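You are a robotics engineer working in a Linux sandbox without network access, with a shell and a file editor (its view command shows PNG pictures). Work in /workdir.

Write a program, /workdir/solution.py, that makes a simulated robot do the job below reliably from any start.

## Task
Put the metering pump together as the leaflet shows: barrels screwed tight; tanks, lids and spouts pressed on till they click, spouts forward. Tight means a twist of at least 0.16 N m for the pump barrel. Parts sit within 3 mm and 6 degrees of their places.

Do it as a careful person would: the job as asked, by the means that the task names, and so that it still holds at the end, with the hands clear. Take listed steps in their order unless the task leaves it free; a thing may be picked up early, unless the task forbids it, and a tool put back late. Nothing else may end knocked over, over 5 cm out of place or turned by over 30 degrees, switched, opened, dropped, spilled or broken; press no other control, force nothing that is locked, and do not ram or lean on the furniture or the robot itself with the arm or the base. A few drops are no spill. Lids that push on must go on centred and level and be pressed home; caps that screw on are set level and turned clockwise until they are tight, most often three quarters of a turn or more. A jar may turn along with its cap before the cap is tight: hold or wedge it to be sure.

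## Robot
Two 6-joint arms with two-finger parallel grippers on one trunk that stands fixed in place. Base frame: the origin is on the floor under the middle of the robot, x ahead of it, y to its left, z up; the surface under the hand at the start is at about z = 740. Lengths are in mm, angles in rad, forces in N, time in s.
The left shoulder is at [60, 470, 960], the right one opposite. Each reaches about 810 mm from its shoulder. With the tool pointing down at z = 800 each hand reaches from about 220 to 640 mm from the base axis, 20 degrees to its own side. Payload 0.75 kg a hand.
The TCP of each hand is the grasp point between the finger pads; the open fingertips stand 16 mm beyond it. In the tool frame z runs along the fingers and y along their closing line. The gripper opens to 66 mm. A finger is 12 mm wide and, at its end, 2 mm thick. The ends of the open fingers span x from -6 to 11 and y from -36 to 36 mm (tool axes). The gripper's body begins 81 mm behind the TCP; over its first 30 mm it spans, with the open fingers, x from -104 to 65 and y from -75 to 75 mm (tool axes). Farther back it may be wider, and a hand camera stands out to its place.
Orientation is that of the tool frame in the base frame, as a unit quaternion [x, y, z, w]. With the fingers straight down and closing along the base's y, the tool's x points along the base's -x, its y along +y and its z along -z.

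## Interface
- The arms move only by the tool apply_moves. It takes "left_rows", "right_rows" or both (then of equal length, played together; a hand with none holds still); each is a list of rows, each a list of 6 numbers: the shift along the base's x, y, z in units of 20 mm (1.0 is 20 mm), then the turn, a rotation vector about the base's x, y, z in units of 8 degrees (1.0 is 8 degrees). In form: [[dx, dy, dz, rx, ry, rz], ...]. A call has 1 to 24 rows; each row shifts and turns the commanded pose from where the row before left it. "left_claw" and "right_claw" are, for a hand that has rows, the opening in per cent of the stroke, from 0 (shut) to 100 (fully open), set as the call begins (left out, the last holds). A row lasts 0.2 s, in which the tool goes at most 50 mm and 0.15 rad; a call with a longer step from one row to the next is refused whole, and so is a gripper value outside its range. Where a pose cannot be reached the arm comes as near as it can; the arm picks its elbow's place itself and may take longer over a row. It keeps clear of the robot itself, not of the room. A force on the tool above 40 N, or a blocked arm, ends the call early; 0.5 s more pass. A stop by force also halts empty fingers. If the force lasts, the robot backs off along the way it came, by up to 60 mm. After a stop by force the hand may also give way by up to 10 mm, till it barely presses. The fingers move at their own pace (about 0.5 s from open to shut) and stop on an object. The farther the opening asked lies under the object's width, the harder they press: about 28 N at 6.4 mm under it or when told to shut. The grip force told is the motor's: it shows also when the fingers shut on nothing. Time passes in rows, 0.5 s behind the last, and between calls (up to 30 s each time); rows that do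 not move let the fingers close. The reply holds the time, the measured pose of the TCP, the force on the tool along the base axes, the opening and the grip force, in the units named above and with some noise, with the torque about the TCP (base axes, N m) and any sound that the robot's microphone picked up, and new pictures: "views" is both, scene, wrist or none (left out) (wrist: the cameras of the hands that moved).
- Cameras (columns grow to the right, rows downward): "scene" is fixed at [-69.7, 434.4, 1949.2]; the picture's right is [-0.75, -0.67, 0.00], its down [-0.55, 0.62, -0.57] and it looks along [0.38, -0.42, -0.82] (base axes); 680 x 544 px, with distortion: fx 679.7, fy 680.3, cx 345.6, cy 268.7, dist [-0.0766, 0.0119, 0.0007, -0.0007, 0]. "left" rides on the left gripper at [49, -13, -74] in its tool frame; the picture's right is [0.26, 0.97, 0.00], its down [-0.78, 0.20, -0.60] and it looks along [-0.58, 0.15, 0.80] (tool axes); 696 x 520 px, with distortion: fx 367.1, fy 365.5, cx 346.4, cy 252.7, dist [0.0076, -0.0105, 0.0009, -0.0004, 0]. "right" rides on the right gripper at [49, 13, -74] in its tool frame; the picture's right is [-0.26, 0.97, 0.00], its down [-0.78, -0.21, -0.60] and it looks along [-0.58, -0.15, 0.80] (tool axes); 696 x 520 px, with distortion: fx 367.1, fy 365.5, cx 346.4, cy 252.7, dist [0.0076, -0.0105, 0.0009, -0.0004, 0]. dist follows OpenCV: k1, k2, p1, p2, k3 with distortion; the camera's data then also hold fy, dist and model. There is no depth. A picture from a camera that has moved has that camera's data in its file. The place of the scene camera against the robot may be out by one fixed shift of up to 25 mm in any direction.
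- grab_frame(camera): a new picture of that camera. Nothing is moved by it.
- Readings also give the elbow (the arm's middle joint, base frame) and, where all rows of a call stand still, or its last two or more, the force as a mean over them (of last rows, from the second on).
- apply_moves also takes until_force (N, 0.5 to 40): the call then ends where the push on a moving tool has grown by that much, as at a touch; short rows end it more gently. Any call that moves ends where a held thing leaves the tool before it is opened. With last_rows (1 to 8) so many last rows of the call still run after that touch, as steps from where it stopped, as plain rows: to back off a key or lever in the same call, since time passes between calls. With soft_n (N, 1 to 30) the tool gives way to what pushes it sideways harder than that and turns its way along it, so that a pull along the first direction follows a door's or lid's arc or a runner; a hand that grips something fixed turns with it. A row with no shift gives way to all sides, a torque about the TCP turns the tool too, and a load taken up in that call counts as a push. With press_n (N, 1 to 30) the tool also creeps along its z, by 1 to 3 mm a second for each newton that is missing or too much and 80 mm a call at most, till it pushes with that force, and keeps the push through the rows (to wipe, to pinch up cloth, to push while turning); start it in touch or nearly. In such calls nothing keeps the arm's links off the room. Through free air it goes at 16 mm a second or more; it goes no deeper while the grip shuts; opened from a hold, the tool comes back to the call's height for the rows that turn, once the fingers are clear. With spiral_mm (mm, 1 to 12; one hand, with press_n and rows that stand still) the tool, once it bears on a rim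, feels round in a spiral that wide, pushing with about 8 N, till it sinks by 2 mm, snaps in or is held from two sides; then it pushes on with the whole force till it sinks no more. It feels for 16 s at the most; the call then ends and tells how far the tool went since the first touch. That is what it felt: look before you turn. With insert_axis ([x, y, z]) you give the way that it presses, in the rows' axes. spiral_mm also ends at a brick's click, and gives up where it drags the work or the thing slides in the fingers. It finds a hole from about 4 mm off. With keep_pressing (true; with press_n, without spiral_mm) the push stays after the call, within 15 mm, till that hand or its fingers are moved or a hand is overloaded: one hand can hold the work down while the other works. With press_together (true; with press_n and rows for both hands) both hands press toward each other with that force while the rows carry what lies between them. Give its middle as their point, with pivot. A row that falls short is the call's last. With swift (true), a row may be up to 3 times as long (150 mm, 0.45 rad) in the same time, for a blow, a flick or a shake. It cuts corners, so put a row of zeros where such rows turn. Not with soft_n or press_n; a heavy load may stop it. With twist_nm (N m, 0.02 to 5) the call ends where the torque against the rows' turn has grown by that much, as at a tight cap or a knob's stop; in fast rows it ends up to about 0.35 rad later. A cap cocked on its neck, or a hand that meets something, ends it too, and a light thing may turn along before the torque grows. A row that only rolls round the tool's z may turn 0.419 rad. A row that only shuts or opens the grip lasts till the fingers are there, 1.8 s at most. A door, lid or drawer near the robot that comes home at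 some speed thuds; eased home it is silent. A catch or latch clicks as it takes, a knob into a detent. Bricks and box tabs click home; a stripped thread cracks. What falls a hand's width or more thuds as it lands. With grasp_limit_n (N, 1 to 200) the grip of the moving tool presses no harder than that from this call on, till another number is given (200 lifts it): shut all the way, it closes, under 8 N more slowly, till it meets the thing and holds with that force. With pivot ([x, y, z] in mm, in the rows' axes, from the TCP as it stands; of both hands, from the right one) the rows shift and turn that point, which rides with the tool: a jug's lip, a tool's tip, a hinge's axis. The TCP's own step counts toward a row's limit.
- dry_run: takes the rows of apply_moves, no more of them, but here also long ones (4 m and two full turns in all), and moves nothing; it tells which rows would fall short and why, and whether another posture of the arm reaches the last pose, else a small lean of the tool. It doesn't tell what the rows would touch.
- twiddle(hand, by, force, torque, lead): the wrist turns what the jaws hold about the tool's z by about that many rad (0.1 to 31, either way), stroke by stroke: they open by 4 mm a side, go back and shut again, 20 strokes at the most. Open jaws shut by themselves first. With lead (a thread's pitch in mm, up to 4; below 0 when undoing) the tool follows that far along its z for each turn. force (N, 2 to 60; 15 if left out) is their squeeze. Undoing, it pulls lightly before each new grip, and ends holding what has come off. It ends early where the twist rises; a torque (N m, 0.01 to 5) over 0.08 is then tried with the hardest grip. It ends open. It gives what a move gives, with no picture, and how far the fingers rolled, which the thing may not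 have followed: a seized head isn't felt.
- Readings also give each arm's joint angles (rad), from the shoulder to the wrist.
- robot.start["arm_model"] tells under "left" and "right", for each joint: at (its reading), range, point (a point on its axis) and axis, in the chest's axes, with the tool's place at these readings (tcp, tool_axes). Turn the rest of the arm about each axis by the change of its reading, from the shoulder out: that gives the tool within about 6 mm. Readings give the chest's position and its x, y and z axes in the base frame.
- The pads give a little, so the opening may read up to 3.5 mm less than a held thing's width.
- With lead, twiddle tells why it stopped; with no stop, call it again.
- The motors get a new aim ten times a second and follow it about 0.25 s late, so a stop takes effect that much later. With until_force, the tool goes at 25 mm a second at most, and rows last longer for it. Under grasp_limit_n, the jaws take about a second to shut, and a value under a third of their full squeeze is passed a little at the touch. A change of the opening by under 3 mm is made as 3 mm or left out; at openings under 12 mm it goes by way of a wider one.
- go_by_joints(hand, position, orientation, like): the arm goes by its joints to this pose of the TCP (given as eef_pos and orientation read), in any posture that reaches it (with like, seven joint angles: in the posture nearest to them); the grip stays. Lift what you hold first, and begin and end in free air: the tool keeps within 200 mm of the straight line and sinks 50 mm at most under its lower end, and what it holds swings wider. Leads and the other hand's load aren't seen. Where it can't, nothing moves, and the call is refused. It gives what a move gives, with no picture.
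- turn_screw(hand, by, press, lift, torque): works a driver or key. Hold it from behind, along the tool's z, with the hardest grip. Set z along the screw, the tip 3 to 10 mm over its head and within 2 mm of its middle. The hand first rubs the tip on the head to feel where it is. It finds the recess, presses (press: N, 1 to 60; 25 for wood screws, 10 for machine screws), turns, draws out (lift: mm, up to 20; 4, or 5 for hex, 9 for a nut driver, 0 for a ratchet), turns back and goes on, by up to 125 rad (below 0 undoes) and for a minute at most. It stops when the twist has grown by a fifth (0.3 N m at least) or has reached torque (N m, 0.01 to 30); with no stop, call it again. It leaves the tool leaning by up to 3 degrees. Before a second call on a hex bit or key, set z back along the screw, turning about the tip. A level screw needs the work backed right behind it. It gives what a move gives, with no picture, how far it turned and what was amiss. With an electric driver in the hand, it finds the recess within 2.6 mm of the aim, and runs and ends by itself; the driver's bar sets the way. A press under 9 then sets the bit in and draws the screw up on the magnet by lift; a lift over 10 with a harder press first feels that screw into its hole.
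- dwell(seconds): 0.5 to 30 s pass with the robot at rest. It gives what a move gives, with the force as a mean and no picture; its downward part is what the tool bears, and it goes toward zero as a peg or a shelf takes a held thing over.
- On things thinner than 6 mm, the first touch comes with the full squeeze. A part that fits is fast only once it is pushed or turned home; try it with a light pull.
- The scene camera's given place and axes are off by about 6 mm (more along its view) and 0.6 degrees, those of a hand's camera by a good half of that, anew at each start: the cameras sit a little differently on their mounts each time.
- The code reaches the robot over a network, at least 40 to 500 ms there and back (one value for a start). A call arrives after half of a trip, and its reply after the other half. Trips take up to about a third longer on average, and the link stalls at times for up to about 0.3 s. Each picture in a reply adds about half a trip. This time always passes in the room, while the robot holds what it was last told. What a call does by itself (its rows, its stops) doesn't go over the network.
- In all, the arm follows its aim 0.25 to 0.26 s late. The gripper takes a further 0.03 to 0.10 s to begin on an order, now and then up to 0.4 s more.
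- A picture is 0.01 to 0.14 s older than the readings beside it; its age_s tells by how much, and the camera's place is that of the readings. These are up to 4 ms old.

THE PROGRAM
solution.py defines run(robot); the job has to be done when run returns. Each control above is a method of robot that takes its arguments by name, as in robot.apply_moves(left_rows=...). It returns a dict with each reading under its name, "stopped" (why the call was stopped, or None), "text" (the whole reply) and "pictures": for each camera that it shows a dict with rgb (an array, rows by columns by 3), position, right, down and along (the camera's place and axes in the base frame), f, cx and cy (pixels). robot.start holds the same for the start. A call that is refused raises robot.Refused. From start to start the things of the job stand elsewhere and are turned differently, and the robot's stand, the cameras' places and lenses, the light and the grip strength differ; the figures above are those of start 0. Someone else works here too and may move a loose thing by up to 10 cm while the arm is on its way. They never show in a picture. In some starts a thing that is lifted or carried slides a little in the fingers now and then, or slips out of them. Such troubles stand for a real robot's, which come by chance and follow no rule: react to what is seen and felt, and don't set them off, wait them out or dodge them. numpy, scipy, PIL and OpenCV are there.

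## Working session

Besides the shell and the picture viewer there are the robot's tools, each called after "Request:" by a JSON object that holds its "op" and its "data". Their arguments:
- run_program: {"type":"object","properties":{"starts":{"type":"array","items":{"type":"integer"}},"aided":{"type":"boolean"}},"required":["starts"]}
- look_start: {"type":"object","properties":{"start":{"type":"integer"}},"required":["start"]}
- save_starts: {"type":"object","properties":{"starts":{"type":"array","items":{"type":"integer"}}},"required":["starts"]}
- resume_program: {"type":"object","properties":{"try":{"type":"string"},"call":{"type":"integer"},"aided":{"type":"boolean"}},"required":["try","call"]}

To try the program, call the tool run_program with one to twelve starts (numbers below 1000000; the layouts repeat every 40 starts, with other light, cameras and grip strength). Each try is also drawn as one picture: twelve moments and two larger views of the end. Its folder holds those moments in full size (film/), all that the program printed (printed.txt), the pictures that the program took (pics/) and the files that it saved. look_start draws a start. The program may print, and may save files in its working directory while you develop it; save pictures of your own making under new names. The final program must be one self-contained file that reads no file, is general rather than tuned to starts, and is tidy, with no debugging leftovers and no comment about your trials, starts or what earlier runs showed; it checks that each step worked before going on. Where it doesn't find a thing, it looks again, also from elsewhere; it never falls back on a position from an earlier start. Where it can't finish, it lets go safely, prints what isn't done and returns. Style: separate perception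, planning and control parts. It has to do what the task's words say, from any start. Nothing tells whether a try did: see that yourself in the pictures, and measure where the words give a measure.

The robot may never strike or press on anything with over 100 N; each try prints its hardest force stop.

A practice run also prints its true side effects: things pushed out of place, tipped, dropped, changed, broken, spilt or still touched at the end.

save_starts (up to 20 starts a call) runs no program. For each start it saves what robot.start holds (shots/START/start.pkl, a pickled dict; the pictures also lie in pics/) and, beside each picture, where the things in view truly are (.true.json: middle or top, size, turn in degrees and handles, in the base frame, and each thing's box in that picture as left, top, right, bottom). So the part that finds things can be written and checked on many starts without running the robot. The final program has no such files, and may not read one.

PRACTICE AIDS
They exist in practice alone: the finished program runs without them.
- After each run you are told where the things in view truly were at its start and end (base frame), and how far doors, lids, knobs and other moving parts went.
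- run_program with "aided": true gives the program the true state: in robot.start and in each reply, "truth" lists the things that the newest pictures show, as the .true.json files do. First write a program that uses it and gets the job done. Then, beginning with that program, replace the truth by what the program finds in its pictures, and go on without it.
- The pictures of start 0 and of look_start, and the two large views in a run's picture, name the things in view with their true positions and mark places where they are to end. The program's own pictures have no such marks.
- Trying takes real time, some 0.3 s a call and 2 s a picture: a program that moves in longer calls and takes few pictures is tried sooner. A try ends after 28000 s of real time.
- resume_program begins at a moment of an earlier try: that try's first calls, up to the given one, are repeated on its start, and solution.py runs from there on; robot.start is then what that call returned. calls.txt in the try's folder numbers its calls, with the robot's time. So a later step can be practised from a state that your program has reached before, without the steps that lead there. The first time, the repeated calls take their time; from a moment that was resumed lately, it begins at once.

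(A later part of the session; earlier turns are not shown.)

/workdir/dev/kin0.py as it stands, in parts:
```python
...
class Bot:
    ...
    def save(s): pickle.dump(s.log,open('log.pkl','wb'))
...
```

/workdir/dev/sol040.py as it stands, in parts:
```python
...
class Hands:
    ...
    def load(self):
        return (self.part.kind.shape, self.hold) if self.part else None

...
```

```bash
cd /workdir && cat src/h_hands.py
```

```text
from g_control import *
# =============================================================================================
# Control: taking, carrying and leaving parts
# =============================================================================================

SAME_HOLD = np.repeat([5, 0.12], 3)     # mm and rad by which two views of one hold may differ


class Hands:
    """Both arms, of which one works at a time while the other is parked."""

    def __init__(self, robot, world):
        self.arms, self.world = [Arm(robot, hand) for hand in ("left", "right")], world
        self.arm = None         # the one that is not parked
        self.part = None        # what it holds
        self.taken = None       # the visit at which it was taken, with the grasp as it was planned
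        self.anchor = None      # the grasp as it was last measured against something that the part stood on
        self.grasp = None       # and as it was last seen

    @property
    def hold(self):
        """The held part's pose in tool axes."""
        return inverse(self.grasp.tool)

    @property
    def load(self):
        return (self.part.kind.shape, self.hold) if self.part else None

    @property
    def held_pose(self):
        return self.arm.tool @ self.hold

    def travel(self, arm, posture, opening=None):
        """Takes an arm to a posture along a clear way. Empty fingers are set to an opening first."""
        if not in_range(posture, -0.04):
            raise Trouble(f"a place is out of the {arm.hand} arm's reach")
        if self.arm not in (None, arm):
            self.park()
        self.arm, space = arm, Space(self.world.bodies())
        if opening and abs(opening - arm.opening) > 2:
            arm.set_opening(opening)

        def route_between(start, end):
            return route(arm.kinematics, space, start, end, arm.opening, self.load)

        way = route_between(arm.q, posture)
        if way is None:
            if route_between(arm.q, arm.parked) is None \
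                    and (out := escape(arm.kinematics, space, arm.q, arm.opening, self.load)):
                arm.follow(out)
            halves = route_between(arm.q, arm.parked), route_between(arm.parked, posture)
            if None in halves:
                raise Trouble(f"there is no clear way for the {arm.hand} arm")
            way = halves[0] + halves[1]
        arm.follow(np.vstack([sweep(*leg) for leg in zip([arm.q, *way], way)]))
        self.check_grip()

    def park(self):
        if self.arm:
            self.travel(self.arm, self.arm.parked)
        self.arm = None

    def look_at(self, arm, target, distance, turn=0.0, pitch=0.0):
        """A view of a target from above the loose parts, or None if the arm cannot get one."""
        posture = viewpoint(arm.kinematics, Space(self.world.bodies()), target, distance, FULL_OPENING,
                            self.load if arm is self.arm else None, math.radians(turn), math.radians(pitch))
        if posture is None:
            return None
        self.travel(arm, posture)
        if not self.part and arm.opening < FULL_OPENING - 3:
            arm.set_opening(FULL_OPENING)
        return arm.look()

    def grip(self, part, visit):
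        """Shuts the fingers on a part where it is now seen to be."""
        arm, grasp, world = visit.arm, visit.grasp, self.world
        spin = inverse(part.pose) @ visit.pose
        self.travel(arm, arm.kinematics.solve(grasp.standoff(visit.tool)), grasp.opening)
        tilt = rocking(part.pose)
        fit, merit = refit(arm.look(), part, world.bodies(part), [6, 6, 0.8], [tilt, tilt, 4])
        if merit is not None and merit < 0.22 and not part.found_again:
            part.lose()
            raise Trouble(f"the {part.kind.name} is no longer where it was")
        part.pose = fit.pose @ spin
        tool = part.pose @ grasp.tool
        if np.linalg.norm((grasp.standoff(tool) - arm.tool)[:3, 3]) > 2:
            arm.glide(grasp.standoff(tool))
        arm.glide(tool @ pose(unit(grasp.back) * 5), step=10)
        arm.glide(tool, step=3)
        trace('   reached', difference(arm.tool, tool) * [1, 1, 1, 57, 57, 57]) #dev
        miss = np.linalg.norm((tool - arm.tool)[:3, 3])
        if miss > 8:
            arm.glide(grasp.standoff(tool))
            for other in world.loose_parts(part.centre, 130):
                other.lose()
            raise Trouble(f"something is in the way to the {part.kind.name}")
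        if miss > 2:
            arm.settle(tool, grasp.pads, 1.2)
        arm.heard = ""
        arm.set_opening(0)
        trace('   shut', arm.opening, grasp.width, arm.squeeze, difference(arm.tool, tool) * [1, 1, 1, 57, 57, 57]) #dev
        if not -4 < arm.opening - grasp.width < 2:
            arm.set_opening(grasp.opening)
            arm.glide(grasp.standoff(tool))
            part.lose()
            raise Trouble(f"the fingers did not shut on the {part.kind.name}")
        hold = inverse(arm.tool) @ part.pose
        middle = move(hold, Z * ((grasp.pads - hold[:3, 3]) @ hold[:3, 2]))
        hold = shifted(turned(hold, align(hold[:3, 2], unit(hold[:3, 2] * [1, 0, 1])), middle), -Y * middle[1])
        self.part, self.taken, part.pose = part, replace(visit, pose=part.pose), None
        self.grasp = self.anchor = replace(grasp, tool=inverse(hold), graze=grasp.graze + GRAZE)
        self.measure_hold(arm.look(), self.held_pose[2, 3], 0.8)

    def take(self, part, visit):
        self.grip(part, visit)
        self.arm.rise(visit.station.lift)
        self.arm.pops.clear()
        self.watch()

    def visit_back(self):
        """The visit that leaves the held part, as it hangs now, where it was taken."""
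        surface, T = self.part.kind.shape.surface, self.taken.tool @ self.hold
        sunk = move(self.taken.pose, surface)[:, 2].min() - move(T, surface)[:, 2].min()
        return replace(self.taken, grasp=self.grasp, pose=shifted(T, Z * sunk))

    def check_grip(self):
        if self.part and not -4.5 < self.arm.opening - self.grasp.width < 6:
            part, self.part.last, self.part = self.part, move(self.held_pose, self.part.kind.shape.centre), None
            raise Trouble(f"the {part.kind.name} slipped out of the fingers")

    def watch(self):
        """Sees how the part sits in the fingers now and gives the view. A slide has to show before two backgrounds."""
        arm, slides = self.arm, []
        while True:
            view = arm.look()
            self.check_grip()
            fit, moved = fit_held(view, self.part.kind, arm.tool @ inverse(self.anchor.tool),
                                  arm.tool @ pose(self.grasp.pads), self.world.bodies())
            self.grasp = replace(self.grasp, tool=inverse(fit.pose) @ arm.tool)
            if not moved:
                return view
            confirmed = any(np.linalg.norm(difference(self.hold, slide) / SAME_HOLD) < 1 for slide in slides)
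            if confirmed or len(slides) == 2 or self.world.may_hold(self.part, fit.pose):
                self.anchor = self.grasp
                return view
            slides.append(self.hold)
            arm.rise(18 / len(slides))

    def measure_hold(self, view, height, doubt):
        """The same, and better, while the part stands at a known height."""
        fit = fit_standing(view, self.part.kind, self.held_pose, height, doubt, self.world.bodies())
        trace('   standing', round(fit.share, 2), round(fit.found), difference(fit.pose, self.held_pose) * [1, 1, 1, 57, 57, 57]) #dev
        if fit.share > 0.2:
            self.grasp = self.anchor = replace(self.grasp, tool=inverse(fit.pose) @ self.arm.tool)

    def let_go(self, T):
        """Opens the fingers on the part, which is in a pose, and draws straight back if the arm can."""
        arm = self.arm
        self.part.pose, self.part = T, None
        arm.set_opening(self.grasp.opening)
        if (path := line(arm.kinematics, arm.tool, self.grasp.standoff(arm.tool))) is not None:
            arm.follow(path)

    def get_clear(self):
        """After a step went wrong, lets go of a held part that is fast, or lifts it out of whatever it may be in."""
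        if self.part and self.world.may_hold(self.part, self.held_pose):
            self.let_go(self.held_pose)
        self.check_grip()
        if self.part:
            shape, T, space = self.part.kind.shape, self.held_pose, Space(self.world.bodies())
            if space.part_clearance(shape, T) < 8:
                self.arm.rise(space.lift(shape, T, 15))
            self.watch()
```

```bash
cd /workdir && head -c 1500 runs/040_start168/calls.txt; echo; sed -n 700,790p runs/040_start168/calls.txt | cut -c1-220; ls runs/040_start168/pics | head -20
```

```text
1 2.9 s apply_moves
2 7.5 s apply_moves
3 7.6 s grab_frame
4 13.7 s apply_moves
5 14.5 s apply_moves
6 18.4 s apply_moves
7 19.2 s apply_moves
8 23.6 s apply_moves
9 24.4 s apply_moves
10 27.8 s apply_moves
11 28.6 s apply_moves
12 32.3 s apply_moves
13 33.1 s apply_moves
14 36.1 s apply_moves
15 36.9 s apply_moves
16 40.9 s apply_moves
17 41.7 s apply_moves
18 44.4 s apply_moves
19 45.2 s apply_moves
20 48.1 s apply_moves
21 48.9 s apply_moves
22 50.8 s apply_moves
23 51.6 s apply_moves
24 54.1 s apply_moves
25 54.9 s apply_moves
26 56.9 s apply_moves
27 57.7 s apply_moves
28 63.2 s apply_moves
29 68.2 s apply_moves
30 69.6 s apply_moves
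31 70.4 s apply_moves
32 73.7 s apply_moves
33 74.5 s apply_moves
34 79.1 s apply_moves
35 79.9 s apply_moves
36 83.7 s apply_moves
37 84.5 s apply_moves
38 88.4 s apply_moves
39 89.2 s apply_moves
40 92.6 s apply_moves
41 93.4 s apply_moves
42 97.6 s apply_moves
43 98.4 s apply_moves
44 100.9 s apply_moves
45 101.7 s apply_moves
46 104.7 s apply_moves
47 105.5 s apply_moves
48 108.0 s apply_moves
49 108.8 s apply_moves
50 110.5 s apply_moves
51 111.3 s apply_moves
52 113.7 s apply_moves
53 114.5 s apply_moves
54 129.7 s apply_moves
55 130.5 s apply_moves
56 134.2 s apply_moves
57 135.1 s apply_moves
58 139.6 s apply_moves
59 140.4 s apply_moves
60 144.0 s apply_moves
61 144.8 s apply_moves
62 176.3 s apply_moves
63 180.5 s apply_moves
64 181.3 s apply_moves
65 185.1 s apply_moves
66 185.8 s apply_moves
67 189.8 s apply_moves
68 190.6 s appl
700 1280.0 s apply_moves
701 1284.5 s apply_moves
702 1285.4 s apply_moves
703 1288.3 s apply_moves
704 1289.1 s apply_moves
705 1293.8 s apply_moves
706 1294.6 s apply_moves
707 1295.9 s apply_moves
708 1299.4 s apply_moves
709 1300.2 s apply_moves
710 1301.7 s apply_moves
711 1303.7 s apply_moves
712 1305.1 s apply_moves
713 1306.3 s apply_moves
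714 1307.3 s apply_moves
715 1308.1 s apply_moves
716 1310.4 s apply_moves
717 1311.2 s apply_moves
718 1316.2 s apply_moves
719 1317.0 s apply_moves
720 1319.1 s apply_moves
721 1320.9 s apply_moves
722 1321.9 s apply_moves
723 1322.7 s apply_moves
724 1323.5 s apply_moves
725 1324.3 s apply_moves
726 1325.6 s apply_moves
727 1326.8 s apply_moves
728 1328.8 s apply_moves
729 1333.2 s apply_moves
730 1334.4 s apply_moves
731 1335.2 s apply_moves
732 1336.5 s apply_moves
733 1340.0 s apply_moves
734 1340.8 s apply_moves
735 1342.5 s apply_moves
736 1344.3 s apply_moves
737 1346.1 s apply_moves
738 1347.9 s apply_moves
739 1349.1 s apply_moves
740 1350.1 s apply_moves
741 1351.0 s apply_moves
742 1353.3 s apply_moves
743 1354.1 s apply_moves
744 1358.8 s apply_moves
745 1359.6 s apply_moves
746 1361.4 s apply_moves
747 1363.0 s apply_moves
748 1363.8 s apply_moves
749 1364.7 s apply_moves
750 1365.5 s apply_moves
751 1366.3 s apply_moves
752 1367.1 s apply_moves
753 1368.3 s apply_moves
754 1369.3 s apply_moves
755 1371.3 s apply_moves
756 1375.7 s apply_moves
757 1376.9 s apply_moves
758 1377.7 s apply_moves
759 1379.0 s apply_moves
760 1382.5 s apply_moves
761 1383.3 s apply_moves
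762 1384.6 s apply_moves
763 1386.2 s apply_moves
764 1388.0 s apply_moves
765 1389.8 s apply_moves
766 1391.7 s apply_moves
767 1392.9 s apply_moves
768 1393.9 s apply_moves
769 1394.7 s apply_moves
770 1397.0 s apply_moves
771 1397.8 s apply_moves
772 1402.4 s apply_moves
773 1403.2 s apply_moves
774 1405.1 s apply_moves
775 1406.7 s apply_moves
776 1407.5 s apply_moves
777 1408.3 s apply_moves
778 1409.1 s apply_moves
779 1409.9 s apply_moves
780 1410.7 s apply_moves
781 1411.9 s apply_moves
782 1413.1 s apply_moves
783 1415.1 s apply_moves
784 1419.6 s apply_moves
785 1420.8 s apply_moves
786 1421.6 s apply_moves
787 1422.9 s apply_moves
788 1426.4 s apply_moves
789 1427.2 s apply_moves
790 1428.5 s apply_moves
000_left.json
000_left.png
000_right.json
000_right.png
000_scene.json
000_scene.png
004_scene.json
004_scene.png
007_left.json
007_left.png
009_left.json
009_left.png
012_left.json
012_left.png
015_left.json
015_left.png
018_left.json
018_left.png
020_left.json
020_left.png
```

```bash
cd /workdir && cat src/f2_plan.py; cat dev/harness.py; cat dev/st.py
```

```text
from f_space import *
# =============================================================================================
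# Planning: grasps and transfers
# =============================================================================================

FULL_OPENING, PAD_MIDDLE, GRAZE = 66.0, 2.5, 3.0
RESCUE_COST = 10.0
LEAST_SWING = math.radians(45)      # of a stroke that screws a barrel in
TURNS = np.array([pose(R=rot_z(angle)) for angle in np.radians(np.arange(0, 360, 15))])


@dataclass(eq=False)
class Grasp:
    tool: np.ndarray        # in the part's frame
    pads: np.ndarray        # where they press, in tool axes
    width: float
    opening: float          # of the fingers on their way to and from the part
    back: np.ndarray        # how the open hand draws back to be clear of the part, in tool axes
    cost: float
    rescue: bool = False    # with the fingertips; only to bring a fallen part to a rest
    graze: float = 0.0      # how much nearer than is usual they may come to the ground

    def standoff(self, tool):
        return tool @ pose(self.back)


@dataclass(eq=False)
class Station:
    """Where a part can be taken or left, in any of some poses that are as good as one another."""
    poses: np.ndarray
    lift: float             # how far straight up the part has to go from there
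    swing: float = 0.0      # how far clockwise the hand has to be able to turn it there
    cost: float = 0.0
    side: int = None        # of the pump, if this is a seat

    def stages(self, part_poses, grasp_tools):
        """The tool's poses while it holds the part here."""
        tools = part_poses @ grasp_tools
        turns = np.linspace(0, -self.swing, 4)[1:] if self.swing else []
        return [tools, pose(Z * self.lift) @ tools] + [part_poses @ pose(R=rot_z(a)) @ grasp_tools for a in turns]


def same_poses(kind, T):
    """The poses that cannot be told from one."""
    return T @ (TURNS if kind.round else TURNS[::12] if kind is YOKE else TURNS[:1])


def seat_station(world, part, side):
    kind, seat = part.kind, world.seat(part.kind, side)
    lift = Space(world.bodies(part)).lift(kind.shape, seat, kind.entry + 9)
    return Station(same_poses(kind, seat), lift, LEAST_SWING * (kind.family == "barrel"), side=side)


def rest_stations(world, part, ups):
    """Where a part can be left for a while on the free board, with one of some directions up."""
    kind, space, spots = part.kind, Space(world.bodies(part)), []
    for up in ups:
        if up is Z:
            step, attitudes = (48, kind.resting(Z, 30)) if kind is SPOUT else (32, kind.resting(Z, 20)[:9])
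            spots += itertools.product(range(-117, 180, step), range(-288, 289, step), attitudes)
        else:
            spots += itertools.product(range(-70, 150, 70), range(-315, 316, 70), kind.resting(up, 30))
    poses = (shifted(attitude, [x, y, 0]) for x, y, attitude in spots)
    return [Station(same_poses(kind, T), 20, cost=2 + (tilt_of(T) > 1 or kind.family == "piston")) for T in poses
            if (np.abs(move(T, kind.shape.surface)[:, :2] - [35, 0]) < [160, 430]).all()
            and space.part_clearance(kind.shape, shifted(T, Z * 19)) > 13.5]


def steady_ups(kind, T):
    """A part may be left upright and, if it is not upright now, on its nearest side."""
    side = max((up for up in kind.ups if abs(up[2]) < 0.5), key=lambda up: T[2, :3] @ up)
    return [Z] if tilt_of(T) < 0.7 else [Z, side]


def way_back(points, least, directions):
    """An opening, and a shift in one of some directions, that free the hand from a part's points; or None."""
    for opening, direction in itertools.product(np.minimum(least + np.array([0, 3, 8, 16]), FULL_OPENING), directions):
        for distance in range(0, 130, 10):
            gap = min(hand_distances(points - direction * distance, opening))
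            if gap > 18:
                return opening, direction * distance
            if gap < 3.5:
                break
    return None


def sight_cost(kind, azimuth, pitch):
    """The camera sees a held part best from below, and a spout's turn when its outlet is near but not in front."""
    cost = pitch ** 2 + 1.5 * min(max(-pitch, 0), 0.6)
    if kind is SPOUT:
        cost += 3 * math.sin(azimuth) ** 2 + 3 * (math.cos(azimuth) > 0.7 and -0.1 < pitch < 0.55)
    return cost


def grasps_at(kind, height, width, depth, play, azimuths, pitches, cost):
    """The grasps at one place of a part, with the fingers closing across its axis, that the hand has room for."""
    surface, pads = kind.shape.surface, np.array([PAD_MIDDLE, 0, depth])
    blurred = surface if kind.round else np.vstack([surface @ rot_z(-0.06), surface @ rot_z(0.06)])
    for azimuth, pitch in itertools.product(np.radians([0] if kind.round else azimuths), np.radians(pitches)):
        attitude = hand_attitudes([azimuth], [pitch])[0]
        tool = pose(Z * height - attitude @ pads, attitude)
        fingers, palm = hand_distances(move(inverse(tool), blurred), width)
        directions = [unit(-attitude[:, 2] * [1, 0, 1]) @ attitude] * (math.cos(azimuth) > 0.9) + [-Z]
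        if fingers > -0.8 and palm > 6 and (way := way_back(move(inverse(tool), surface), width + play, directions)):
            yield Grasp(tool, pads, width, *way, cost + sight_cost(kind, azimuth, pitch))


@functools.cache
def grasps_of(kind):
    azimuths = [-11, -6, 6, 11, *range(0, 360, 15)]
    pitches = ([*range(-170, 181, 10), 35, 45, 55] if kind.round
               else [-45, -30, -15, 0, 15, 25, 35, 42, 50, 60, 75, 90, 110, 125])
    return [grasp for rank, grip in enumerate(kind.grips)
            for grasp in grasps_at(kind, *grip, kind.play, azimuths, pitches, 0.5 * rank)]


@functools.cache
def rescues_of(kind):
    pitches = [*range(30, 151, 15), *range(-150, -29, 15)] if kind.round else range(30, 151, 20)
    return [replace(grasp, rescue=True, graze=GRAZE) for rank, place in enumerate(kind.rescues)
            for grasp in grasps_at(kind, *place, 15.5, 8, range(0, 360, 15), pitches, RESCUE_COST + rank)]


def reach_costs(kinematics, station, grasps):
    """For each grasp and each pose of the station, how awkward it is to reach (inf if it cannot be)."""
    stages = station.stages(station.poses[None], np.array([grasp.tool for grasp in grasps])[:, None])
    stages.append(stages[0] @ np.array([pose(grasp.back) for grasp in grasps])[:, None])
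    postures = kinematics.solve(np.array(stages))
    lowest = (stages[0][..., 2, :3] @ PALM.corners.T).min(-1) + stages[0][..., 2, 3]
    steady = (np.abs(postures - postures[0]) < 1.2 + station.swing).all((0, 3))
    fit = np.array([[station.side is None or not grasp.rescue] for grasp in grasps])
    return np.where(fit & steady & (lowest > TABLE_TOP), posture_cost(postures).max(0), np.inf)


def crowding_cost(kinematics, space, stages):
    """How tight it is for the hand in some poses, each with an opening (inf if it would touch)."""
    cost = 0.0
    for tool, opening in stages:
        q, (fingers, palm) = kinematics.solve(tool), space.hand_clearances(tool, opening)
        palm = min(palm, deck_gap(q) + 4)
        if fingers < 2 or palm < 7 or space.forearm_clearance(*kinematics.links(q)[1:]) < 10:
            return np.inf
        cost = max(cost, ramp(-fingers, -8, 0) + 2 * ramp(-palm, -20, -5))
    return cost


@dataclass
class Visit:
    """An arm with a grasp at a station."""
    arm: object
    grasp: Grasp
    station: Station
    pose: np.ndarray        # of the part

    @property
    def tool(self):
        return self.pose @ self.grasp.tool

    @property
    def stages(self):
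        """The poses that the hand goes through here, with its widest opening in each."""
        tool, lifted, *swung = self.station.stages(self.pose, self.grasp.tool)
        wide = shifted(tool, Z * self.grasp.graze * (self.station.side is None)), self.grasp.standoff(tool), *swung
        return [(T, self.grasp.opening) for T in wide] + [(lifted, self.grasp.width)]

    @property
    def failures(self):
        """How often a step went wrong with this hand in nearly the same pose."""
        nearly = np.repeat([25, 0.3], 3)
        return sum(np.linalg.norm(difference(self.tool, tool) / nearly) < 1 for tool in self.arm.failed)

    def clearance(self, space):
        kinematics = self.arm.kinematics
        return min(space.clearance(kinematics, kinematics.solve(tool), opening) for tool, opening in self.stages)


@dataclass
class Way:
    visits: list            # taking and leaving, in turn
    cost: float


class Transfer:
    """Finds how to bring a part to a goal, setting it down on the way where one grasp will not do."""

    def __init__(self, arms, grasps, space, held=None):
        self.space, self.held = space, held
        self.grasps = {arm: grasps + ([held[1]] if held and held[0] is arm else []) for arm in arms}
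        self.holds = [(arm, grasp) for arm in arms for grasp in self.grasps[arm]]
        self.grasp_costs = np.array([grasp.cost for _, grasp in self.holds])
        self.stations, self.costs, self.best, self.checked = [], [], np.zeros((0, len(self.holds))), set()

    def plan(self, start, goal, find_rests):
        """The part's best way, or None. The longer it searches, the more a better way has to gain."""
        self._add([start, goal])
        if self.held:
            self.best[0] = [0 if hold == self.held else np.inf for hold in self.holds]
        best = Way([], np.inf)
        for stops in range(3):
            if best.cost < 4.5 * stops:
                break
            if stops == 1:
                self._add(find_rests())
            gain = 0.0
            while (chain := self._cheapest_chain(stops, best.cost - gain)):
                cost, links = chain
                cost += sum(self._confirm(*link) for link in links[bool(self.held):])
                if cost < best.cost:
                    best = Way([self._visit(*link) for link in links], cost)
                gain += 0.004
        return best if best.visits else None

    def _add(self, stations):
        costs = [np.vstack([reach_costs(arm.kinematics, station, grasps) for arm, grasps in self.grasps.items()])
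                 for station in stations]
        self.stations += stations
        self.costs += costs
        self.best = np.vstack([self.best] + [cost.min(1) for cost in costs])

    def _cheapest_chain(self, stops, limit):
        """Its cost as far as it is known, and pairs of indices (station, hold) for each taking and leaving."""
        rests = self.best[2:]
        if stops and not len(rests):
            return None
        to_go, levels = self.best[1] + self.grasp_costs, []
        for _ in range(stops):
            leave = rests + to_go
            arrive = rests + (leave.min(1) + [station.cost for station in self.stations[2:]])[:, None]
            levels.insert(0, (arrive, leave))
            to_go = arrive.min(0) + self.grasp_costs
        hold = (self.best[0] + to_go).argmin()
        cost, links = self.best[0][hold] + to_go[hold], [(0, hold)]
        for arrive, leave in levels:
            rest = arrive[:, hold].argmin()
            links += [(rest + 2, hold), (rest + 2, hold := leave[rest].argmin())]
        return (cost, links + [(1, hold)]) if cost < limit else None

    def _visit(self, station, hold):
        place = self.stations[station]
        return Visit(*self.holds[hold], place, place.poses[self.costs[station][hold].argmin()])

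    def _confirm(self, station, hold):
        """Adds crowding and failures to the cheapest ways to make a visit; gives how much its cost has risen."""
        costs, before = self.costs[station][hold], self.best[station, hold]
        while (key := (station, hold, costs.argmin())) not in self.checked and np.isfinite(costs.min()):
            self.checked.add(key)
            visit = self._visit(station, hold)
            costs[key[2]] += 0.7 * visit.failures ** 2 + crowding_cost(visit.arm.kinematics, self.space, visit.stages)
        self.best[station, hold] = costs.min()
        return costs.min() - before if np.isfinite(before) else np.inf


def plan_way(arms, world, part, goal, held=None, ignoring=(), direct=False):
    """The best way to a goal for a part that stands somewhere or is held by (arm, grasp); or None."""
    kind, space = part.kind, Space(world.bodies(part, *ignoring))
    now = held[0].tool @ inverse(held[1].tool) if held else part.pose
    start = Station(same_poses(kind, now), space.lift(kind.shape, now, 25))
    grasps = grasps_of(kind) + (rescues_of(kind) if not held and tilt_of(now) > 0.5 else [])
    return Transfer(arms, grasps, space, held).plan(
        start, goal, lambda: [] if direct else rest_stations(world, part, steady_ups(kind, now)))


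def plan_rest(arms, world, part, near, held=None, suits=lambda station: True):
    """The best way to one of the suitable rests that are nearest to a point; or None.

    A held part that cannot be brought to a steady pose is put down as it hangs.
    """
    now = held[0].tool @ inverse(held[1].tool) if held else part.pose
    for ups in [steady_ups(part.kind, now)] + [[now[2, :3]]] * bool(held):
        stations = sorted(rest_stations(world, part, ups), key=lambda rest: np.linalg.norm(rest.poses[0, :3, 3] - near))
        ways = (plan_way(arms, world, part, station, held, direct=True) for station in stations if suits(station))
        if found := list(itertools.islice(filter(None, ways), 20)):
            return min(found, key=lambda way: way.cost)
    return None


def plan_room(arms, world, part, goal):
    """The loose part that is most in another's way, and a way for it to a rest where it is not; or None."""
    loose = [other for other in world.loose_parts()
             if other is not part and other.kind.family != "piston" and not other.shaken]
    wanted = plan_way(arms, world, part, goal, ignoring=loose)
    if not wanted or not loose:
        return None

    def room(shape, T):
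        space = Space([(shape, T)])
        return min(min(visit.clearance(space), space.part_clearance(part.kind.shape, visit.pose))
                   for visit in wanted.visits)

    blocker = min(loose, key=lambda other: room(*other.body))
    way = plan_rest(arms, world, blocker, blocker.centre, suits=lambda s: room(blocker.kind.shape, s.poses[0]) > 30)
    return way and (blocker, way)


def socket_viewpoint(kinematics, view, hover, opening, load, supports, bodies, mouth):
    """A tool pose above or beside a hovering one, from which most of a socket shows past the held part."""
    space, best = Space(bodies), (-np.inf, shifted(hover, 16 * Z))
    out = unit(-hover[:3, 0] * [1, 1, 0])
    for up, ahead, aside in itertools.product((16, 45), (0, -25, 25, -50, 50), (0, -45, 45)):
        shift = ahead * out + aside * np.cross(Z, out)
        tools = [shifted(hover, up * Z + share * shift) for share in (0, 0.5, 1)]
        postures = kinematics.solve(np.array(tools))
        if in_range(postures).all() and min(space.clearance(kinematics, q, opening, load) for q in postures) > 16:
            others = bodies + [(load[0], tools[-1] @ load[1])]
            shows = outline_near(view, tools[-1] @ kinematics.mount, supports, others, mouth)
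            best = max(best, (shows * (1 - (up + np.linalg.norm(shift)) / 170), tools[-1]), key=itemgetter(0))
    return best[1]
# ---------------- dev harness: records calls, logs traces and changes of the truth
import resource,sys,time,traceback,pickle,glob,os,gzip; sys.path.insert(0,'/workdir/dev')
from rec import Recorder
_run=run
def _shared(robot):
    d={k:v for k,v in globals().items() if isinstance(v,(Kind,Shape)) or isinstance(v,type) and v.__module__==Job.__module__}
    for kind in [k for s in LEAFLET_STEPS for k in s]+[RACK,PEG]: d['k:'+kind.name]=kind; d['s:'+kind.name]=kind.shape
    d['robot']=robot; return d
def _save(job,robot,path):
    ids={id(v):k for k,v in _shared(robot).items()}
    class P(pickle.Pickler):
        def persistent_id(s,o): return ids.get(id(o))
    with gzip.open(path,'wb',1) as f: P(f).dump(job)
def _load(robot,path):
    d=_shared(robot)
    class U(pickle.Unpickler):
        def persistent_load(s,k): return d[k]
    return U(gzip.open(path,'rb')).load()
def run(robot):
    robot=Recorder(robot); log=open('log.txt','w'); t0=time.time()
    def out(*a):
        if a[0]=='job': robot.job=a[1]; return
        if a[0]=='leg': _save(robot.job,robot,f'state_{robot.n-1}.pkl'); return
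        print(f'[{robot.n-1}]',*a,file=log,flush=True)
        if a[0] in('=====','TROUBLE'): print(f'      t={robot.t:.0f} real={time.time()-t0:.0f} cpu={time.process_time():.0f}',file=log,flush=True)
    TRACE.append(lambda *a: a[0] in('     try','   ranked') or out(*a)); robot.log=out
    try:
        if robot.start['t']>1:
            path=open('/workdir/dev/resume.txt').read().strip(); job=robot.job=_load(robot,path); robot.n=int(path.split('_')[-1][:-4])+1
            robot.B=np.array(pickle.load(open(os.path.dirname(path)+'/B.pkl','rb'))); pickle.dump(robot.B,open('B.pkl','wb'))
            Lookout.survey=lambda s: None
            if os.path.exists('/workdir/dev/exp.py'): exec(open('/workdir/dev/exp.py').read(),{**globals(),'job':job,'robot':robot,'out':out}); return
            try: job.assemble()
            except Trouble as trouble: print('Giving up',trouble)
            job.finish()
        else: _run(robot)
    except Exception: out(traceback.format_exc()); print('EXCEPTION')
    out(f'END t={robot.t:.0f} real={time.time()-t0:.0f} cpu={time.process_time():.0f} rss={resource.getrusage(resource.RUSAGE_SELF).ru_maxrss//1024}')
if os.path.exists('/workdir/dev/sabotage.txt'):
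    _travel,_dropped,_P=Hands.travel,set(),eval(open('/workdir/dev/sabotage.txt').read())
    def _sab(self,arm,posture,opening=None):
        global _rng
        if '_rng' not in globals(): _rng=np.random.default_rng(int(abs(arm.robot.start['left_eef_pos'][0]*1000))+_P.get('seed',0))
        p=self.part
        if p and p not in _dropped and tilt_of(self.held_pose)<0.2:
            _dropped.add(p)
            if _rng.random()<_P.get(p.kind.family,0):
                way=route(arm.kinematics,Space(self.world.bodies()),arm.q,posture,arm.opening,self.load)
                if way:
                    _w=np.vstack([sweep(*leg,step=10) for leg in zip([arm.q,*way],way)]); arm.follow(_w[:max(1,int(len(_w)*_rng.uniform(0.4,1.0)))][::-3][::-1]); trace('TEST DROP',p.kind.name,self.held_pose[:3,3]); o=arm.opening
                    arm.set_opening(min(o+9,66)); arm.set_opening(0); arm._send([[0.0]*6]*10); self.check_grip()
        return _travel(self,arm,posture,opening)
    Hands.travel=_sab
if os.path.exists('/workdir/dev/only.txt'):
    _open,_fam=World.open_steps,open('/workdir/dev/only.txt').read().split()
    World.open_steps=lambda s:[st for st in _open(s) if st[0][0].family in _fam]
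    Lookout.check_pump=lambda s:None
if os.path.exists('/workdir/dev/poptest.txt'):
    _click,_fasten,_done=Fitter._click,Fitter.fasten,[]
    def _chosen(f): return any(np.abs(np.array(f.arm.robot.start['left_eef_pos'])-p).max()<2 for p in eval(open('/workdir/dev/poptest.txt').read()))
    def _shove(f):
        arm=f.arm; here=arm.tool; way=unit(here[:3,1]*[1,1,0]); n=len(arm.pops)
        for k in range(2,22,2):
            arm.press(shifted(here,way*k),Z*2); trace('TEST shove',k,arm.force,(arm.tool-here)[:3,3],arm.heard)
            if len(arm.pops)>n: break
        arm.press(shifted(here,-way*2),0*Z); arm.press(here,0*Z)
    def _click2(self,goal):
        p=self.hands.part
        if not _chosen(self) or p.kind in _done: return _click(self,goal)
        first=not any(k.family==p.kind.family for k in _done); _done.append(p.kind)
        if p.kind.family=='lid' and first: _shove(self)
        ok=_click(self,goal)
        if p.kind.family in('lid','tank') and not first: self._ease(); _shove(self)
        return ok
    def _fasten2(self,goal,side):
        p=self.hands.part; _fasten(self,goal,side)
        if p.kind is YOKE and _chosen(self): trace('TEST fake pop'); self.arm.pops.append(shifted(goal,Z*30))
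    Fitter._click,Fitter.fasten=_click2,_fasten2
if os.path.exists('/workdir/dev/esctest.txt'):
    _route,_escape,_rests=route,escape,rest_stations
    def _lg(self,T):
        self.part.pose,self.part=T,None; self.arm.set_opening(self.grasp.opening)
    Hands.let_go=_lg
    def route(k,space,start,end,opening,load=None):
        if load is None and space.hand_clearances(k.tool(start),opening)[0]<10: return None
        return _route(k,space,start,end,opening,load)
    def escape(k,space,start,opening,load=None):
        way=_escape(k,space,start,opening,load)
        trace('TEST escape',start,way and (len(way),difference(k.tool(way[-1]),k.tool(start))*[1,1,1,57,57,57])); return way
    def rest_stations(w,p,ups): return [replace(s,cost=s.cost+8) for s in _rests(w,p,ups)]
"load a saved job state with a dev build"
import sys,os,types,pickle,gzip
sys.path.insert(0,'/workdir/dev')
from rec import *
def build(path='/workdir/solution.py'):
    m=types.ModuleType('sol'); g=m.__dict__; sys.modules['sol']=m
    exec(compile(open(path).read(),path,'exec'),g); return g
def state(g,run,call,robot=None):
    return g['_load'](robot,f'/workdir/runs/{run}/state_{call}.pkl')
def views_of(g,job,run,ns,off=0):
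    C=load(f'/workdir/runs/{run}/calls.pkl'); out=[]
    for n in ns:
        d=C[n-off][2]
        for h,p in decode(d)['pictures'].items():
            if h=='scene': continue
            arm=job.hands.arms[h=='right']; arm._read(d); v=g['View'](p,arm.kinematics.camera(arm.q),arm.lighting); v.hide_fingers(arm.tool,arm.opening); v.truth=d.get('truth'); out.append(v)
    return out
```

```bash
cd /workdir && python - <<'E'
import json,glob,os,numpy as np
from PIL import Image,ImageDraw
fs=sorted(glob.glob('runs/040_start168/pics/*_left.json')+glob.glob('runs/040_start168/pics/*_right.json'),key=lambda f:int(os.path.basename(f).split('_')[0]))
print(open(fs[5]).read()[:600])
for f in fs:
    n=int(os.path.basename(f).split('_')[0])
    if 520<n<800 or 2000<n<2130:
        d=json.load(open(f)); print(os.path.basename(f),np.round(d['position']),np.round(d['along'],2))
sel=[f for f in fs if 700<=int(os.path.basename(f).split('_')[0])<=765][:24]
W=Image.new('RGB',(6*300,4*224))
for i,f in enumerate(sel):
    im=Image.open(f[:-5]+'.png').resize((300,224)); ImageDraw.Draw(im).text((4,4),os.path.basename(f),fill='yellow'); W.paste(im,(i%6*300,i//6*224))
W.save('/tmp/m.png')
E
```

```text
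{"position": [412.0, 98.3, 933.4], "right": [0.4933, 0.8468, -0.199], "down": [0.3645, 0.0065, 0.9311], "along": [0.7898, -0.5319, -0.3055], "f": 367.1, "cx": 346.4, "cy": 252.7, "fy": 365.5, "dist": [0.0076, -0.0105, 0.0009, -0.0004, 0], "model": "radial", "age_s": 0.045}
570_right.json [ 508. -156.  842.] [ 0.54  0.82 -0.17]
577_left.json [ 442.  202. 1024.] [ 0.64 -0.26 -0.73]
580_left.json [479. 178. 951.] [ 0.67 -0.23 -0.71]
588_left.json [487. 177. 890.] [ 0.68 -0.23 -0.7 ]
590_left.json [487. 177. 916.] [ 0.67 -0.23 -0.7 ]
592_left.json [441. 229. 923.] [ 0.68 -0.22 -0.7 ]
605_right.json [ 554. -444.  991.] [ 0.66  0.23 -0.72]
609_right.json [ 599. -429.  893.] [ 0.63  0.34 -0.7 ]
618_right.json [ 604. -425.  849.] [ 0.61  0.35 -0.71]
620_right.json [ 605. -425.  875.] [ 0.61  0.35 -0.71]
623_right.json [412. -69. 882.] [ 0.64  0.37 -0.67]
637_left.json [341. -10. 976.] [ 0.74 -0.14 -0.65]
641_left.json [345. -51. 806.] [ 0.98  0.18 -0.03]
647_left.json [384. -51. 783.] [ 0.98  0.18 -0.02]
649_left.json [384. -49. 804.] [ 0.98  0.18 -0.03]
651_left.json [398.  -4. 819.] [ 0.76  0.65 -0.05]
665_left.json [342.  -0. 977.] [ 0.67  0.34 -0.66]
668_left.json [365. -21. 803.] [ 0.76  0.66 -0.02]
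678_left.json [396.  -6. 782.] [ 0.76  0.65 -0.02]
680_left.json [394.  -5. 804.] [ 0.76  0.65 -0.01]
682_left.json [396.  -2. 817.] [ 0.76  0.65 -0.04]
694_left.json [342.  -5. 975.] [ 0.67  0.34 -0.66]
697_left.json [366. -20. 803.] [ 0.77  0.64 -0.02]
703_left.json [396.  -7. 783.] [ 0.76  0.65 -0.02]
705_left.json [396.  -4. 804.] [ 0.76  0.65 -0.02]
707_left.json [396.  -4. 818.] [ 0.76  0.65 -0.04]
720_left.json [346.  -3. 976.] [ 0.67  0.34 -0.66]
723_left.json [367. -22. 808.] [ 0.76  0.65 -0.03]
729_left.json [398.  -6. 782.] [ 0.76  0.66 -0.02]
731_left.json [398.  -3. 802.] [ 0.76  0.65 -0.01]
733_left.json [396.  -2. 817.] [ 0.76  0.65 -0.05]
744_left.json [ 492.  222. 1038.] [-0.08 -0.8  -0.59]
746_left.json [287. 198. 984.] [ 0.74 -0.53 -0.43]
748_left.json [ 357.  128. 1062.] [ 0.56 -0.4  -0.73]
750_left.json [ 296.   23. 1042.] [ 0.74  0.13 -0.66]
753_left.json [490. 175. 970.] [-0.07 -0.8  -0.59]
755_left.json [350. 146. 954.] [ 0.69 -0.49 -0.54]
757_left.json [ 407.   84. 1001.] [ 0.48 -0.33 -0.81]
759_left.json [351.  -4. 971.] [ 0.67  0.33 -0.66]
761_left.json [347.  -9. 986.] [ 0.67  0.33 -0.66]
764_left.json [368. -25. 798.] [ 0.76  0.65 -0.03]
770_left.json [398. -11. 782.] [ 0.76  0.65 -0.02]
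772_left.json [399.  -7. 806.] [ 0.76  0.65 -0.02]
774_left.json [395.  -4. 815.] [ 0.76  0.65 -0.04]
786_left.json [344.  -3. 977.] [ 0.67  0.33 -0.66]
790_left.json [369. -22. 806.] [ 0.76  0.65 -0.04]
797_left.json [398.  -8. 784.] [ 0.76  0.65 -0.03]
799_left.json [397.  -7. 805.] [ 0.76  0.65 -0.03]
2001_left.json [441. 105. 896.] [ 0.23  0.06 -0.97]
2014_left.json [525. 209. 986.] [-0.35 -0.64 -0.68]
2017_left.json [419.  84. 889.] [ 0.24  0.06 -0.97]
2025_left.json [439. 104. 860.] [ 0.25  0.05 -0.97]
2027_left.json [437. 105. 883.] [ 0.26  0.06 -0.97]
2029_left.json [441. 106. 897.] [ 0.23  0.06 -0.97]
2042_left.json [527. 210. 989.] [-0.35 -0.64 -0.68]
2045_left.json [418.  86. 884.] [ 0.23  0.06 -0.97]
2051_left.json [440. 107. 860.] [ 0.24  0.06 -0.97]
2053_left.json [440. 108. 882.] [ 0.24  0.06 -0.97]
2055_left.json [440. 106. 897.] [ 0.23  0.07 -0.97]
2069_left.json [527. 208. 989.] [-0.35 -0.64 -0.68]
2072_left.json [423.  83. 887.] [ 0.23  0.05 -0.97]
2078_left.json [442. 106. 861.] [ 0.24  0.05 -0.97]
2080_left.json [442. 106. 884.] [ 0.24  0.05 -0.97]
2082_left.json [440. 106. 894.] [ 0.22  0.08 -0.97]
2096_left.json [527. 210. 990.] [-0.34 -0.64 -0.68]
2099_left.json [421.  85. 886.] [ 0.24  0.05 -0.97]
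2104_left.json [441. 106. 861.] [ 0.24  0.06 -0.97]
2106_left.json [442. 106. 883.] [ 0.24  0.06 -0.97]
2108_left.json [439. 104. 895.] [ 0.23  0.06 -0.97]
2122_left.json [525. 209. 990.] [-0.35 -0.64 -0.69]
2125_left.json [418.  83. 892.] [ 0.24  0.06 -0.97]
```

View /tmp/m.png

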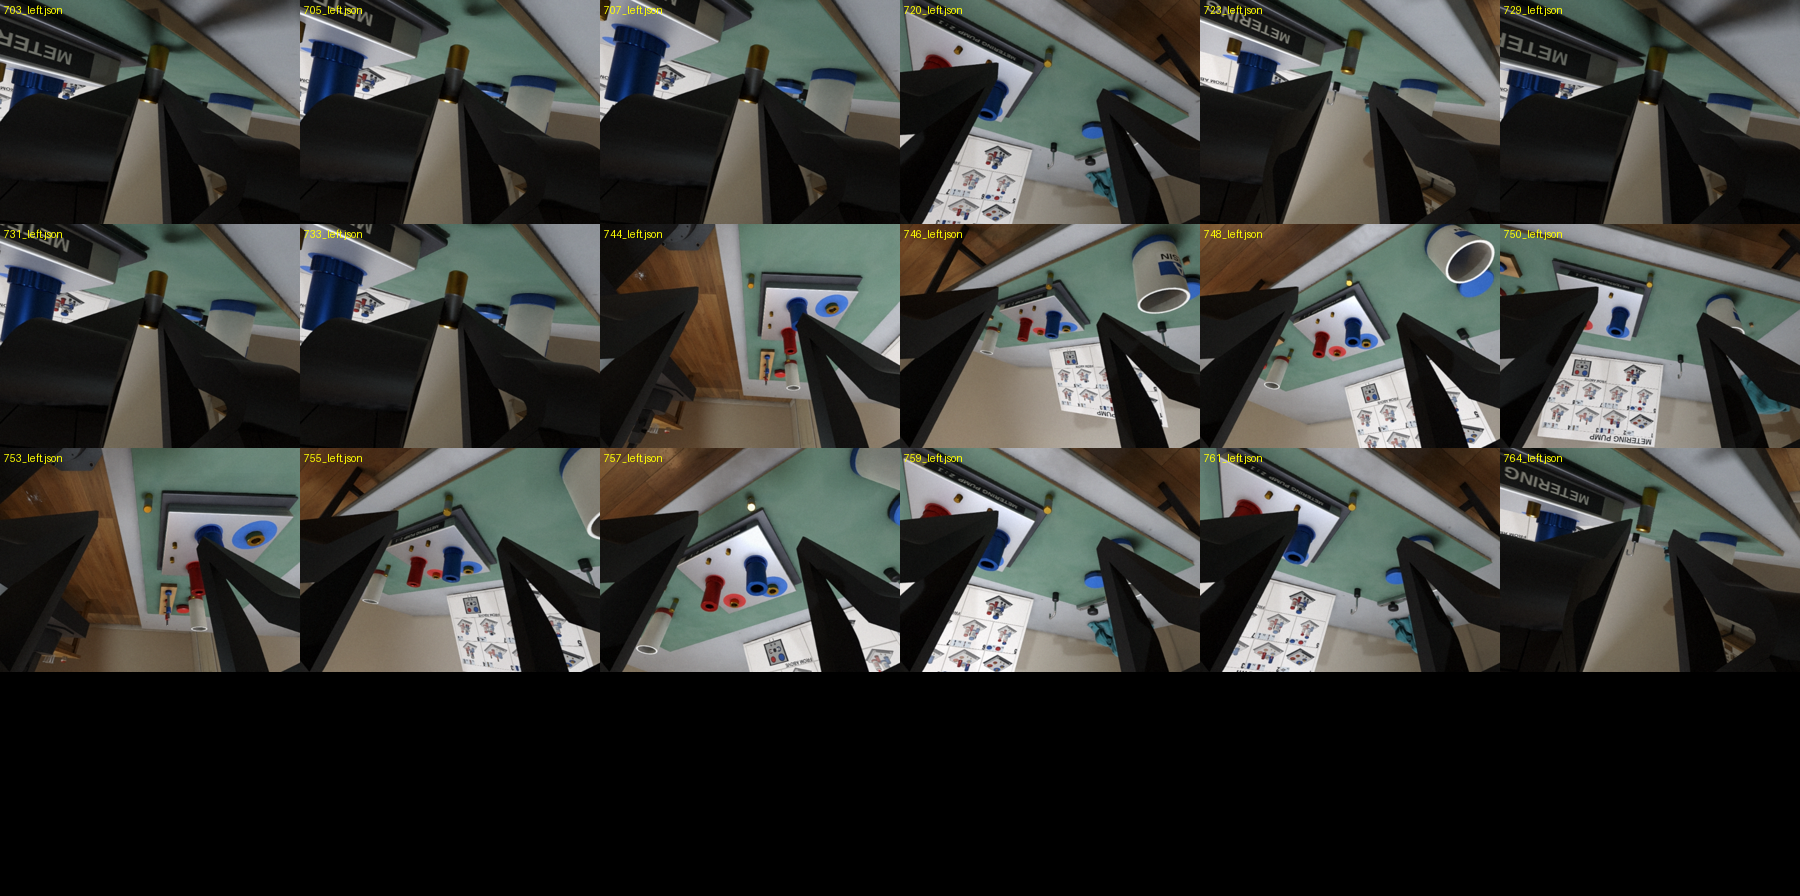

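```bash
cd /workdir && ls shots | tr '\n' ' ' | head -c 400; echo; sed -n 1,200p src/c2_world.py; grep -n "class Arm" -A42 src/g_control.py; grep -n "def inspect" -A40 src/i_lookout.py; grep -n "def posture_cost" -B12 -A14 src/e_kinematics.py
```

```text
0 1 10 11 12 13 14 15 16 17 18 19 2 20 21 22 23 24 25 26 27 28 29 3 30 31 32 33 34 35 36 37 38 39 4 5 6 7 8 9 
from c_vision import *
# =============================================================================================
# What is known of the table
# =============================================================================================


@dataclass(eq=False)
class Part:
    kind: Kind
    pose: np.ndarray = None     # None while it is in a hand or has not been found
    side: int = None            # where on the pump it has been mounted: 1 left, -1 right, 0 middle
    last: np.ndarray = None     # where it was when it went missing
    shaken: bool = False        # it has clicked home, but may since have come off its catch

    @property
    def body(self):
        return self.kind.shape, self.pose

    @property
    def centre(self):
        return move(self.pose, self.kind.shape.centre)

    @property
    def mounted(self):
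        return self.side is not None

    @property
    def found_again(self):
        """Whether it went missing and then turned up in the same place."""
        return self.last is not None and np.linalg.norm(self.centre - self.last) < 6

    def lose(self):
        self.last, self.pose, self.side, self.shaken = self.centre, None, None, False


class World:
    """Poses are in the frame that the pump base had when it was first seen."""

    def __init__(self):
        self.base, self.base_astray = pose(), False
        self.leaflet = (LEAFLET_ROOM, pose([205, 0, TABLE_TOP], rot_y(LEAFLET_LEAN)))
        self.parts = [Part(kind) for step in LEAFLET_STEPS for kind in step]
        self.holders = []       # the rack and the pegs

    def bodies(self, *without):
        placed = [part.body for part in self.parts + self.holders if part.pose is not None and part not in without]
        return [(BASE, self.base), (BOARD, pose()), (TABLE, pose()), self.leaflet] + placed

    def move_base(self, T):
        for part in self.parts:
            if part.mounted:
                part.pose = T @ inverse(self.base) @ part.pose
        self.base = T

    def loosen(self, point):
        """A catch has let go near a point. Spouts there have to be put on anew, tanks and lids to be pressed again."""
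        covered = [tank for lid in self.parts if lid.kind.family == "lid" and (lid.mounted or lid.shaken)
                   for tank in self.supports(lid.kind, SIDES[lid.kind.colour])]
        for part in self.parts:
            if part.mounted and part.kind.family in CLICKING and part not in covered \
                    and np.linalg.norm(part.centre - point) < 110:
                part.side, part.shaken = None, part.kind is not SPOUT

    def loose_parts(self, near=0 * Z, within=np.inf):
        return [part for part in self.parts if part.pose is not None and not part.mounted
                and np.linalg.norm(part.centre - near) < within]

    def supports(self, kind, side):
        """The mounted parts that a part goes on; none for one that goes on the base."""
        below = {"lid": "tank", "piston": "barrel", "yoke": "piston"}.get(kind.family)
        return [part for part in self.parts if part.mounted and part.kind.family == below and side in (0, part.side)]

    def seat(self, kind, side):
        """The pose in which a part is home."""
        supports = self.supports(kind, side)
        if not supports:
            socket = {"barrel": BOSS, "spout": NIPPLE}.get(kind.family, SPIGOT)
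            return self.base @ pose([*socket * [1, side], kind.seat])
        mouths = [move(part.pose, Z * (kind.seat + kind.entry)) for part in supports]
        across = (mouths[0] - mouths[1]) * supports[0].side if len(mouths) > 1 else self.base[:3, 1]
        return pose(np.mean(mouths, 0) - Z * kind.entry, rot_z(math.atan2(-across[0], across[1])))

    def may_hold(self, part, T):
        """Whether a catch or a thread of the pump may hold a part that is in a pose."""
        kind = part.kind
        if kind.family != "barrel":
            return part.mounted or part.shaken
        away = (T - self.seat(kind, SIDES[kind.colour]))[:3, 3]
        return part.mounted or math.hypot(*away[:2]) < 20 and away[2] < kind.catch + 2.5 and tilt_of(T) < 0.15

    def open_steps(self):
        """The parts that are still missing on the pump, step by step of the leaflet, as (kind, side)."""
        done = [(part.kind, part.side) for part in self.parts]
        steps = [[task for task in zip(step, (1, -1) if len(step) > 1 else (0,)) if task not in done]
                 for step in LEAFLET_STEPS]
        return [step for step in steps if step]
16:class Arm:
17-    """Sends an arm along postures. The commands lead each joint by its friction and its load."""
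18-
19-    STIFFNESS = np.array([90, 300, 700, 100, 300, 50]) * 1000.0       # N mm per rad
20-    FRICTION = np.array([2, 7.5, 5, 2, 3, 2]) / 1000                  # rad of lag without a load
21-    GEAR_LOSS = np.array([0, 0.48, 0.6, 0, 0, 0])                     # more lag, as a share of the sag
22-    RUN_UP = np.array([4, 12, 7, 5, 5, 5]) / 1000                     # rad
23-
24-    def __init__(self, robot, hand):
25-        self.robot, self.hand, start = robot, hand, robot.start
26-        self.origin = np.round(np.add(start["chest position"], start["arm_model"][hand]["point"][1]))
27-        self._read(start)
28-        mount = inverse(shifted(arm_chain(self.q)[2], self.origin)) @ camera_pose(start["pictures"][hand])
29-        self.lighting = Lighting()
30-        shift = finger_shift(View(start["pictures"][hand], mount, self.lighting), pose(), self.opening)
31-        self.kinematics = Kinematics(pose(self.origin), shifted(mount, -shift))
32-        self.heard, self.view = "", None
33-        self.pops, self.failed = [], []     # tool poses at which a catch was heard to let go, and a step went wrong
34-        outward = rot_z(math.copysign(0.3, self.origin[1]))
35-        self.parked = arm_joints(pose(outward @ [330, 0, 130], outward @ DOWN))
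36-        self._let_be()
37-
38-    @property
39-    def tool(self):
40-        return self.kinematics.tool(self.q)
41-
42-    def _read(self, reply):
43-        """Takes in the readings; the pose reading adds a digit to the joint readings."""
44-        self.reply, hand = reply, self.hand
45-        coarse = np.array(reply[f"{hand}_joint angles"])[[0, 1, 3, 4, 5, 6]] * JOINT_SIGNS[hand]
46-        attitude = Rotation.from_quat(reply[f"{hand}_orientation"]).as_matrix()
47-        read = pose(reply[f"{hand}_eef_pos"] - self.origin, attitude)
48-        weight, slopes = spread(0.06, 0.04), jacobian(coarse)
49-        self.q = coarse + np.linalg.solve(slopes.T @ weight @ slopes + np.eye(6) / 0.0005 ** 2,
50-                                          slopes.T @ weight @ difference(read, arm_chain(coarse)[2]))
51-        self.opening, self.squeeze = reply[f"{hand}_gripper_width"], reply[f"{hand}_finger_force"]
52-        self.force = np.array(reply.get(f"{hand}_mean force", reply[f"{hand}_wrist_force"]))
53-        self.torque = np.array(reply[f"{hand}_wrist_torque"])
54-
55-    def _let_be(self):
56-        """The robot's command now is the one that holds the arm where it stands."""
57-        self.wanted, self.way = self.q, np.zeros(6)
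58-        self.aim = self._aim_at(self.q, 0 * Z)
140:    def inspect(self, part, visit):
141-        """Makes sure, from above, that a part and its neighbours are still in their places."""
142-        arm, R = visit.arm, visit.tool[:3, :3]
143-        out = part.centre - arm.kinematics.shoulder[:3, 3]
144-        turn = wrap(math.atan2(-R[1, 0], -R[0, 0]) - math.atan2(out[1], out[0]))
145-        view = self.hands.look_at(arm, part.centre, 250, math.degrees(turn), 10)
146-        for other in self.world.loose_parts(part.centre, 200) if view else []:
147-            if not other.found_again and self._astray(view, other, [4, 4, 1], 7):
148-                other.lose()
149-                raise Trouble(f"the {other.kind.name} is no longer where it was")
150-
151-    def check_pump(self):
152-        """Makes sure that the outer parts are still on; one that does not show there is looked for on the board."""
153-        hands, world = self.hands, self.world
154-        views = [view for arm in hands.arms if (view := hands.look_at(arm, move(world.base, [-10, 0, 90]), 260, 0, 25))]
155-        for part in world.parts:
156-            if part.kind.family in ("lid", "yoke", "spout") and all(self._astray(view, part, 2, 5) for view in views):
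157-                around = [view for arm in hands.arms for view in self._scan(arm, 0)] + self._around(0 * Z, 0)
158-                if (fallen := find_thing(around, part.kind, world.bodies(), True).pose) is not None:
159-                    part.pose, part.side = fallen, None
160-                    raise Trouble(f"the {part.kind.name} has come off")
161-
162-    def _astray(self, view, part, doubt, limit):
163-        """Whether a view shows that a part has left its place."""
164-        fit, merit = refit(view, part, self.world.bodies(part), doubt, [1, 1, 3])
165-        away = np.linalg.norm((fit.pose - part.pose)[:3, 3])
166-        return merit is not None and (merit < 0.14 or away > limit and merit > 0.4)
```

Request:
{"op": "save_starts", "data": {"starts": [168]}}

```text
shots/168: start.pkl, pics/000_scene.true.json, pics/000_right.true.json, pics/000_left.true.json
```

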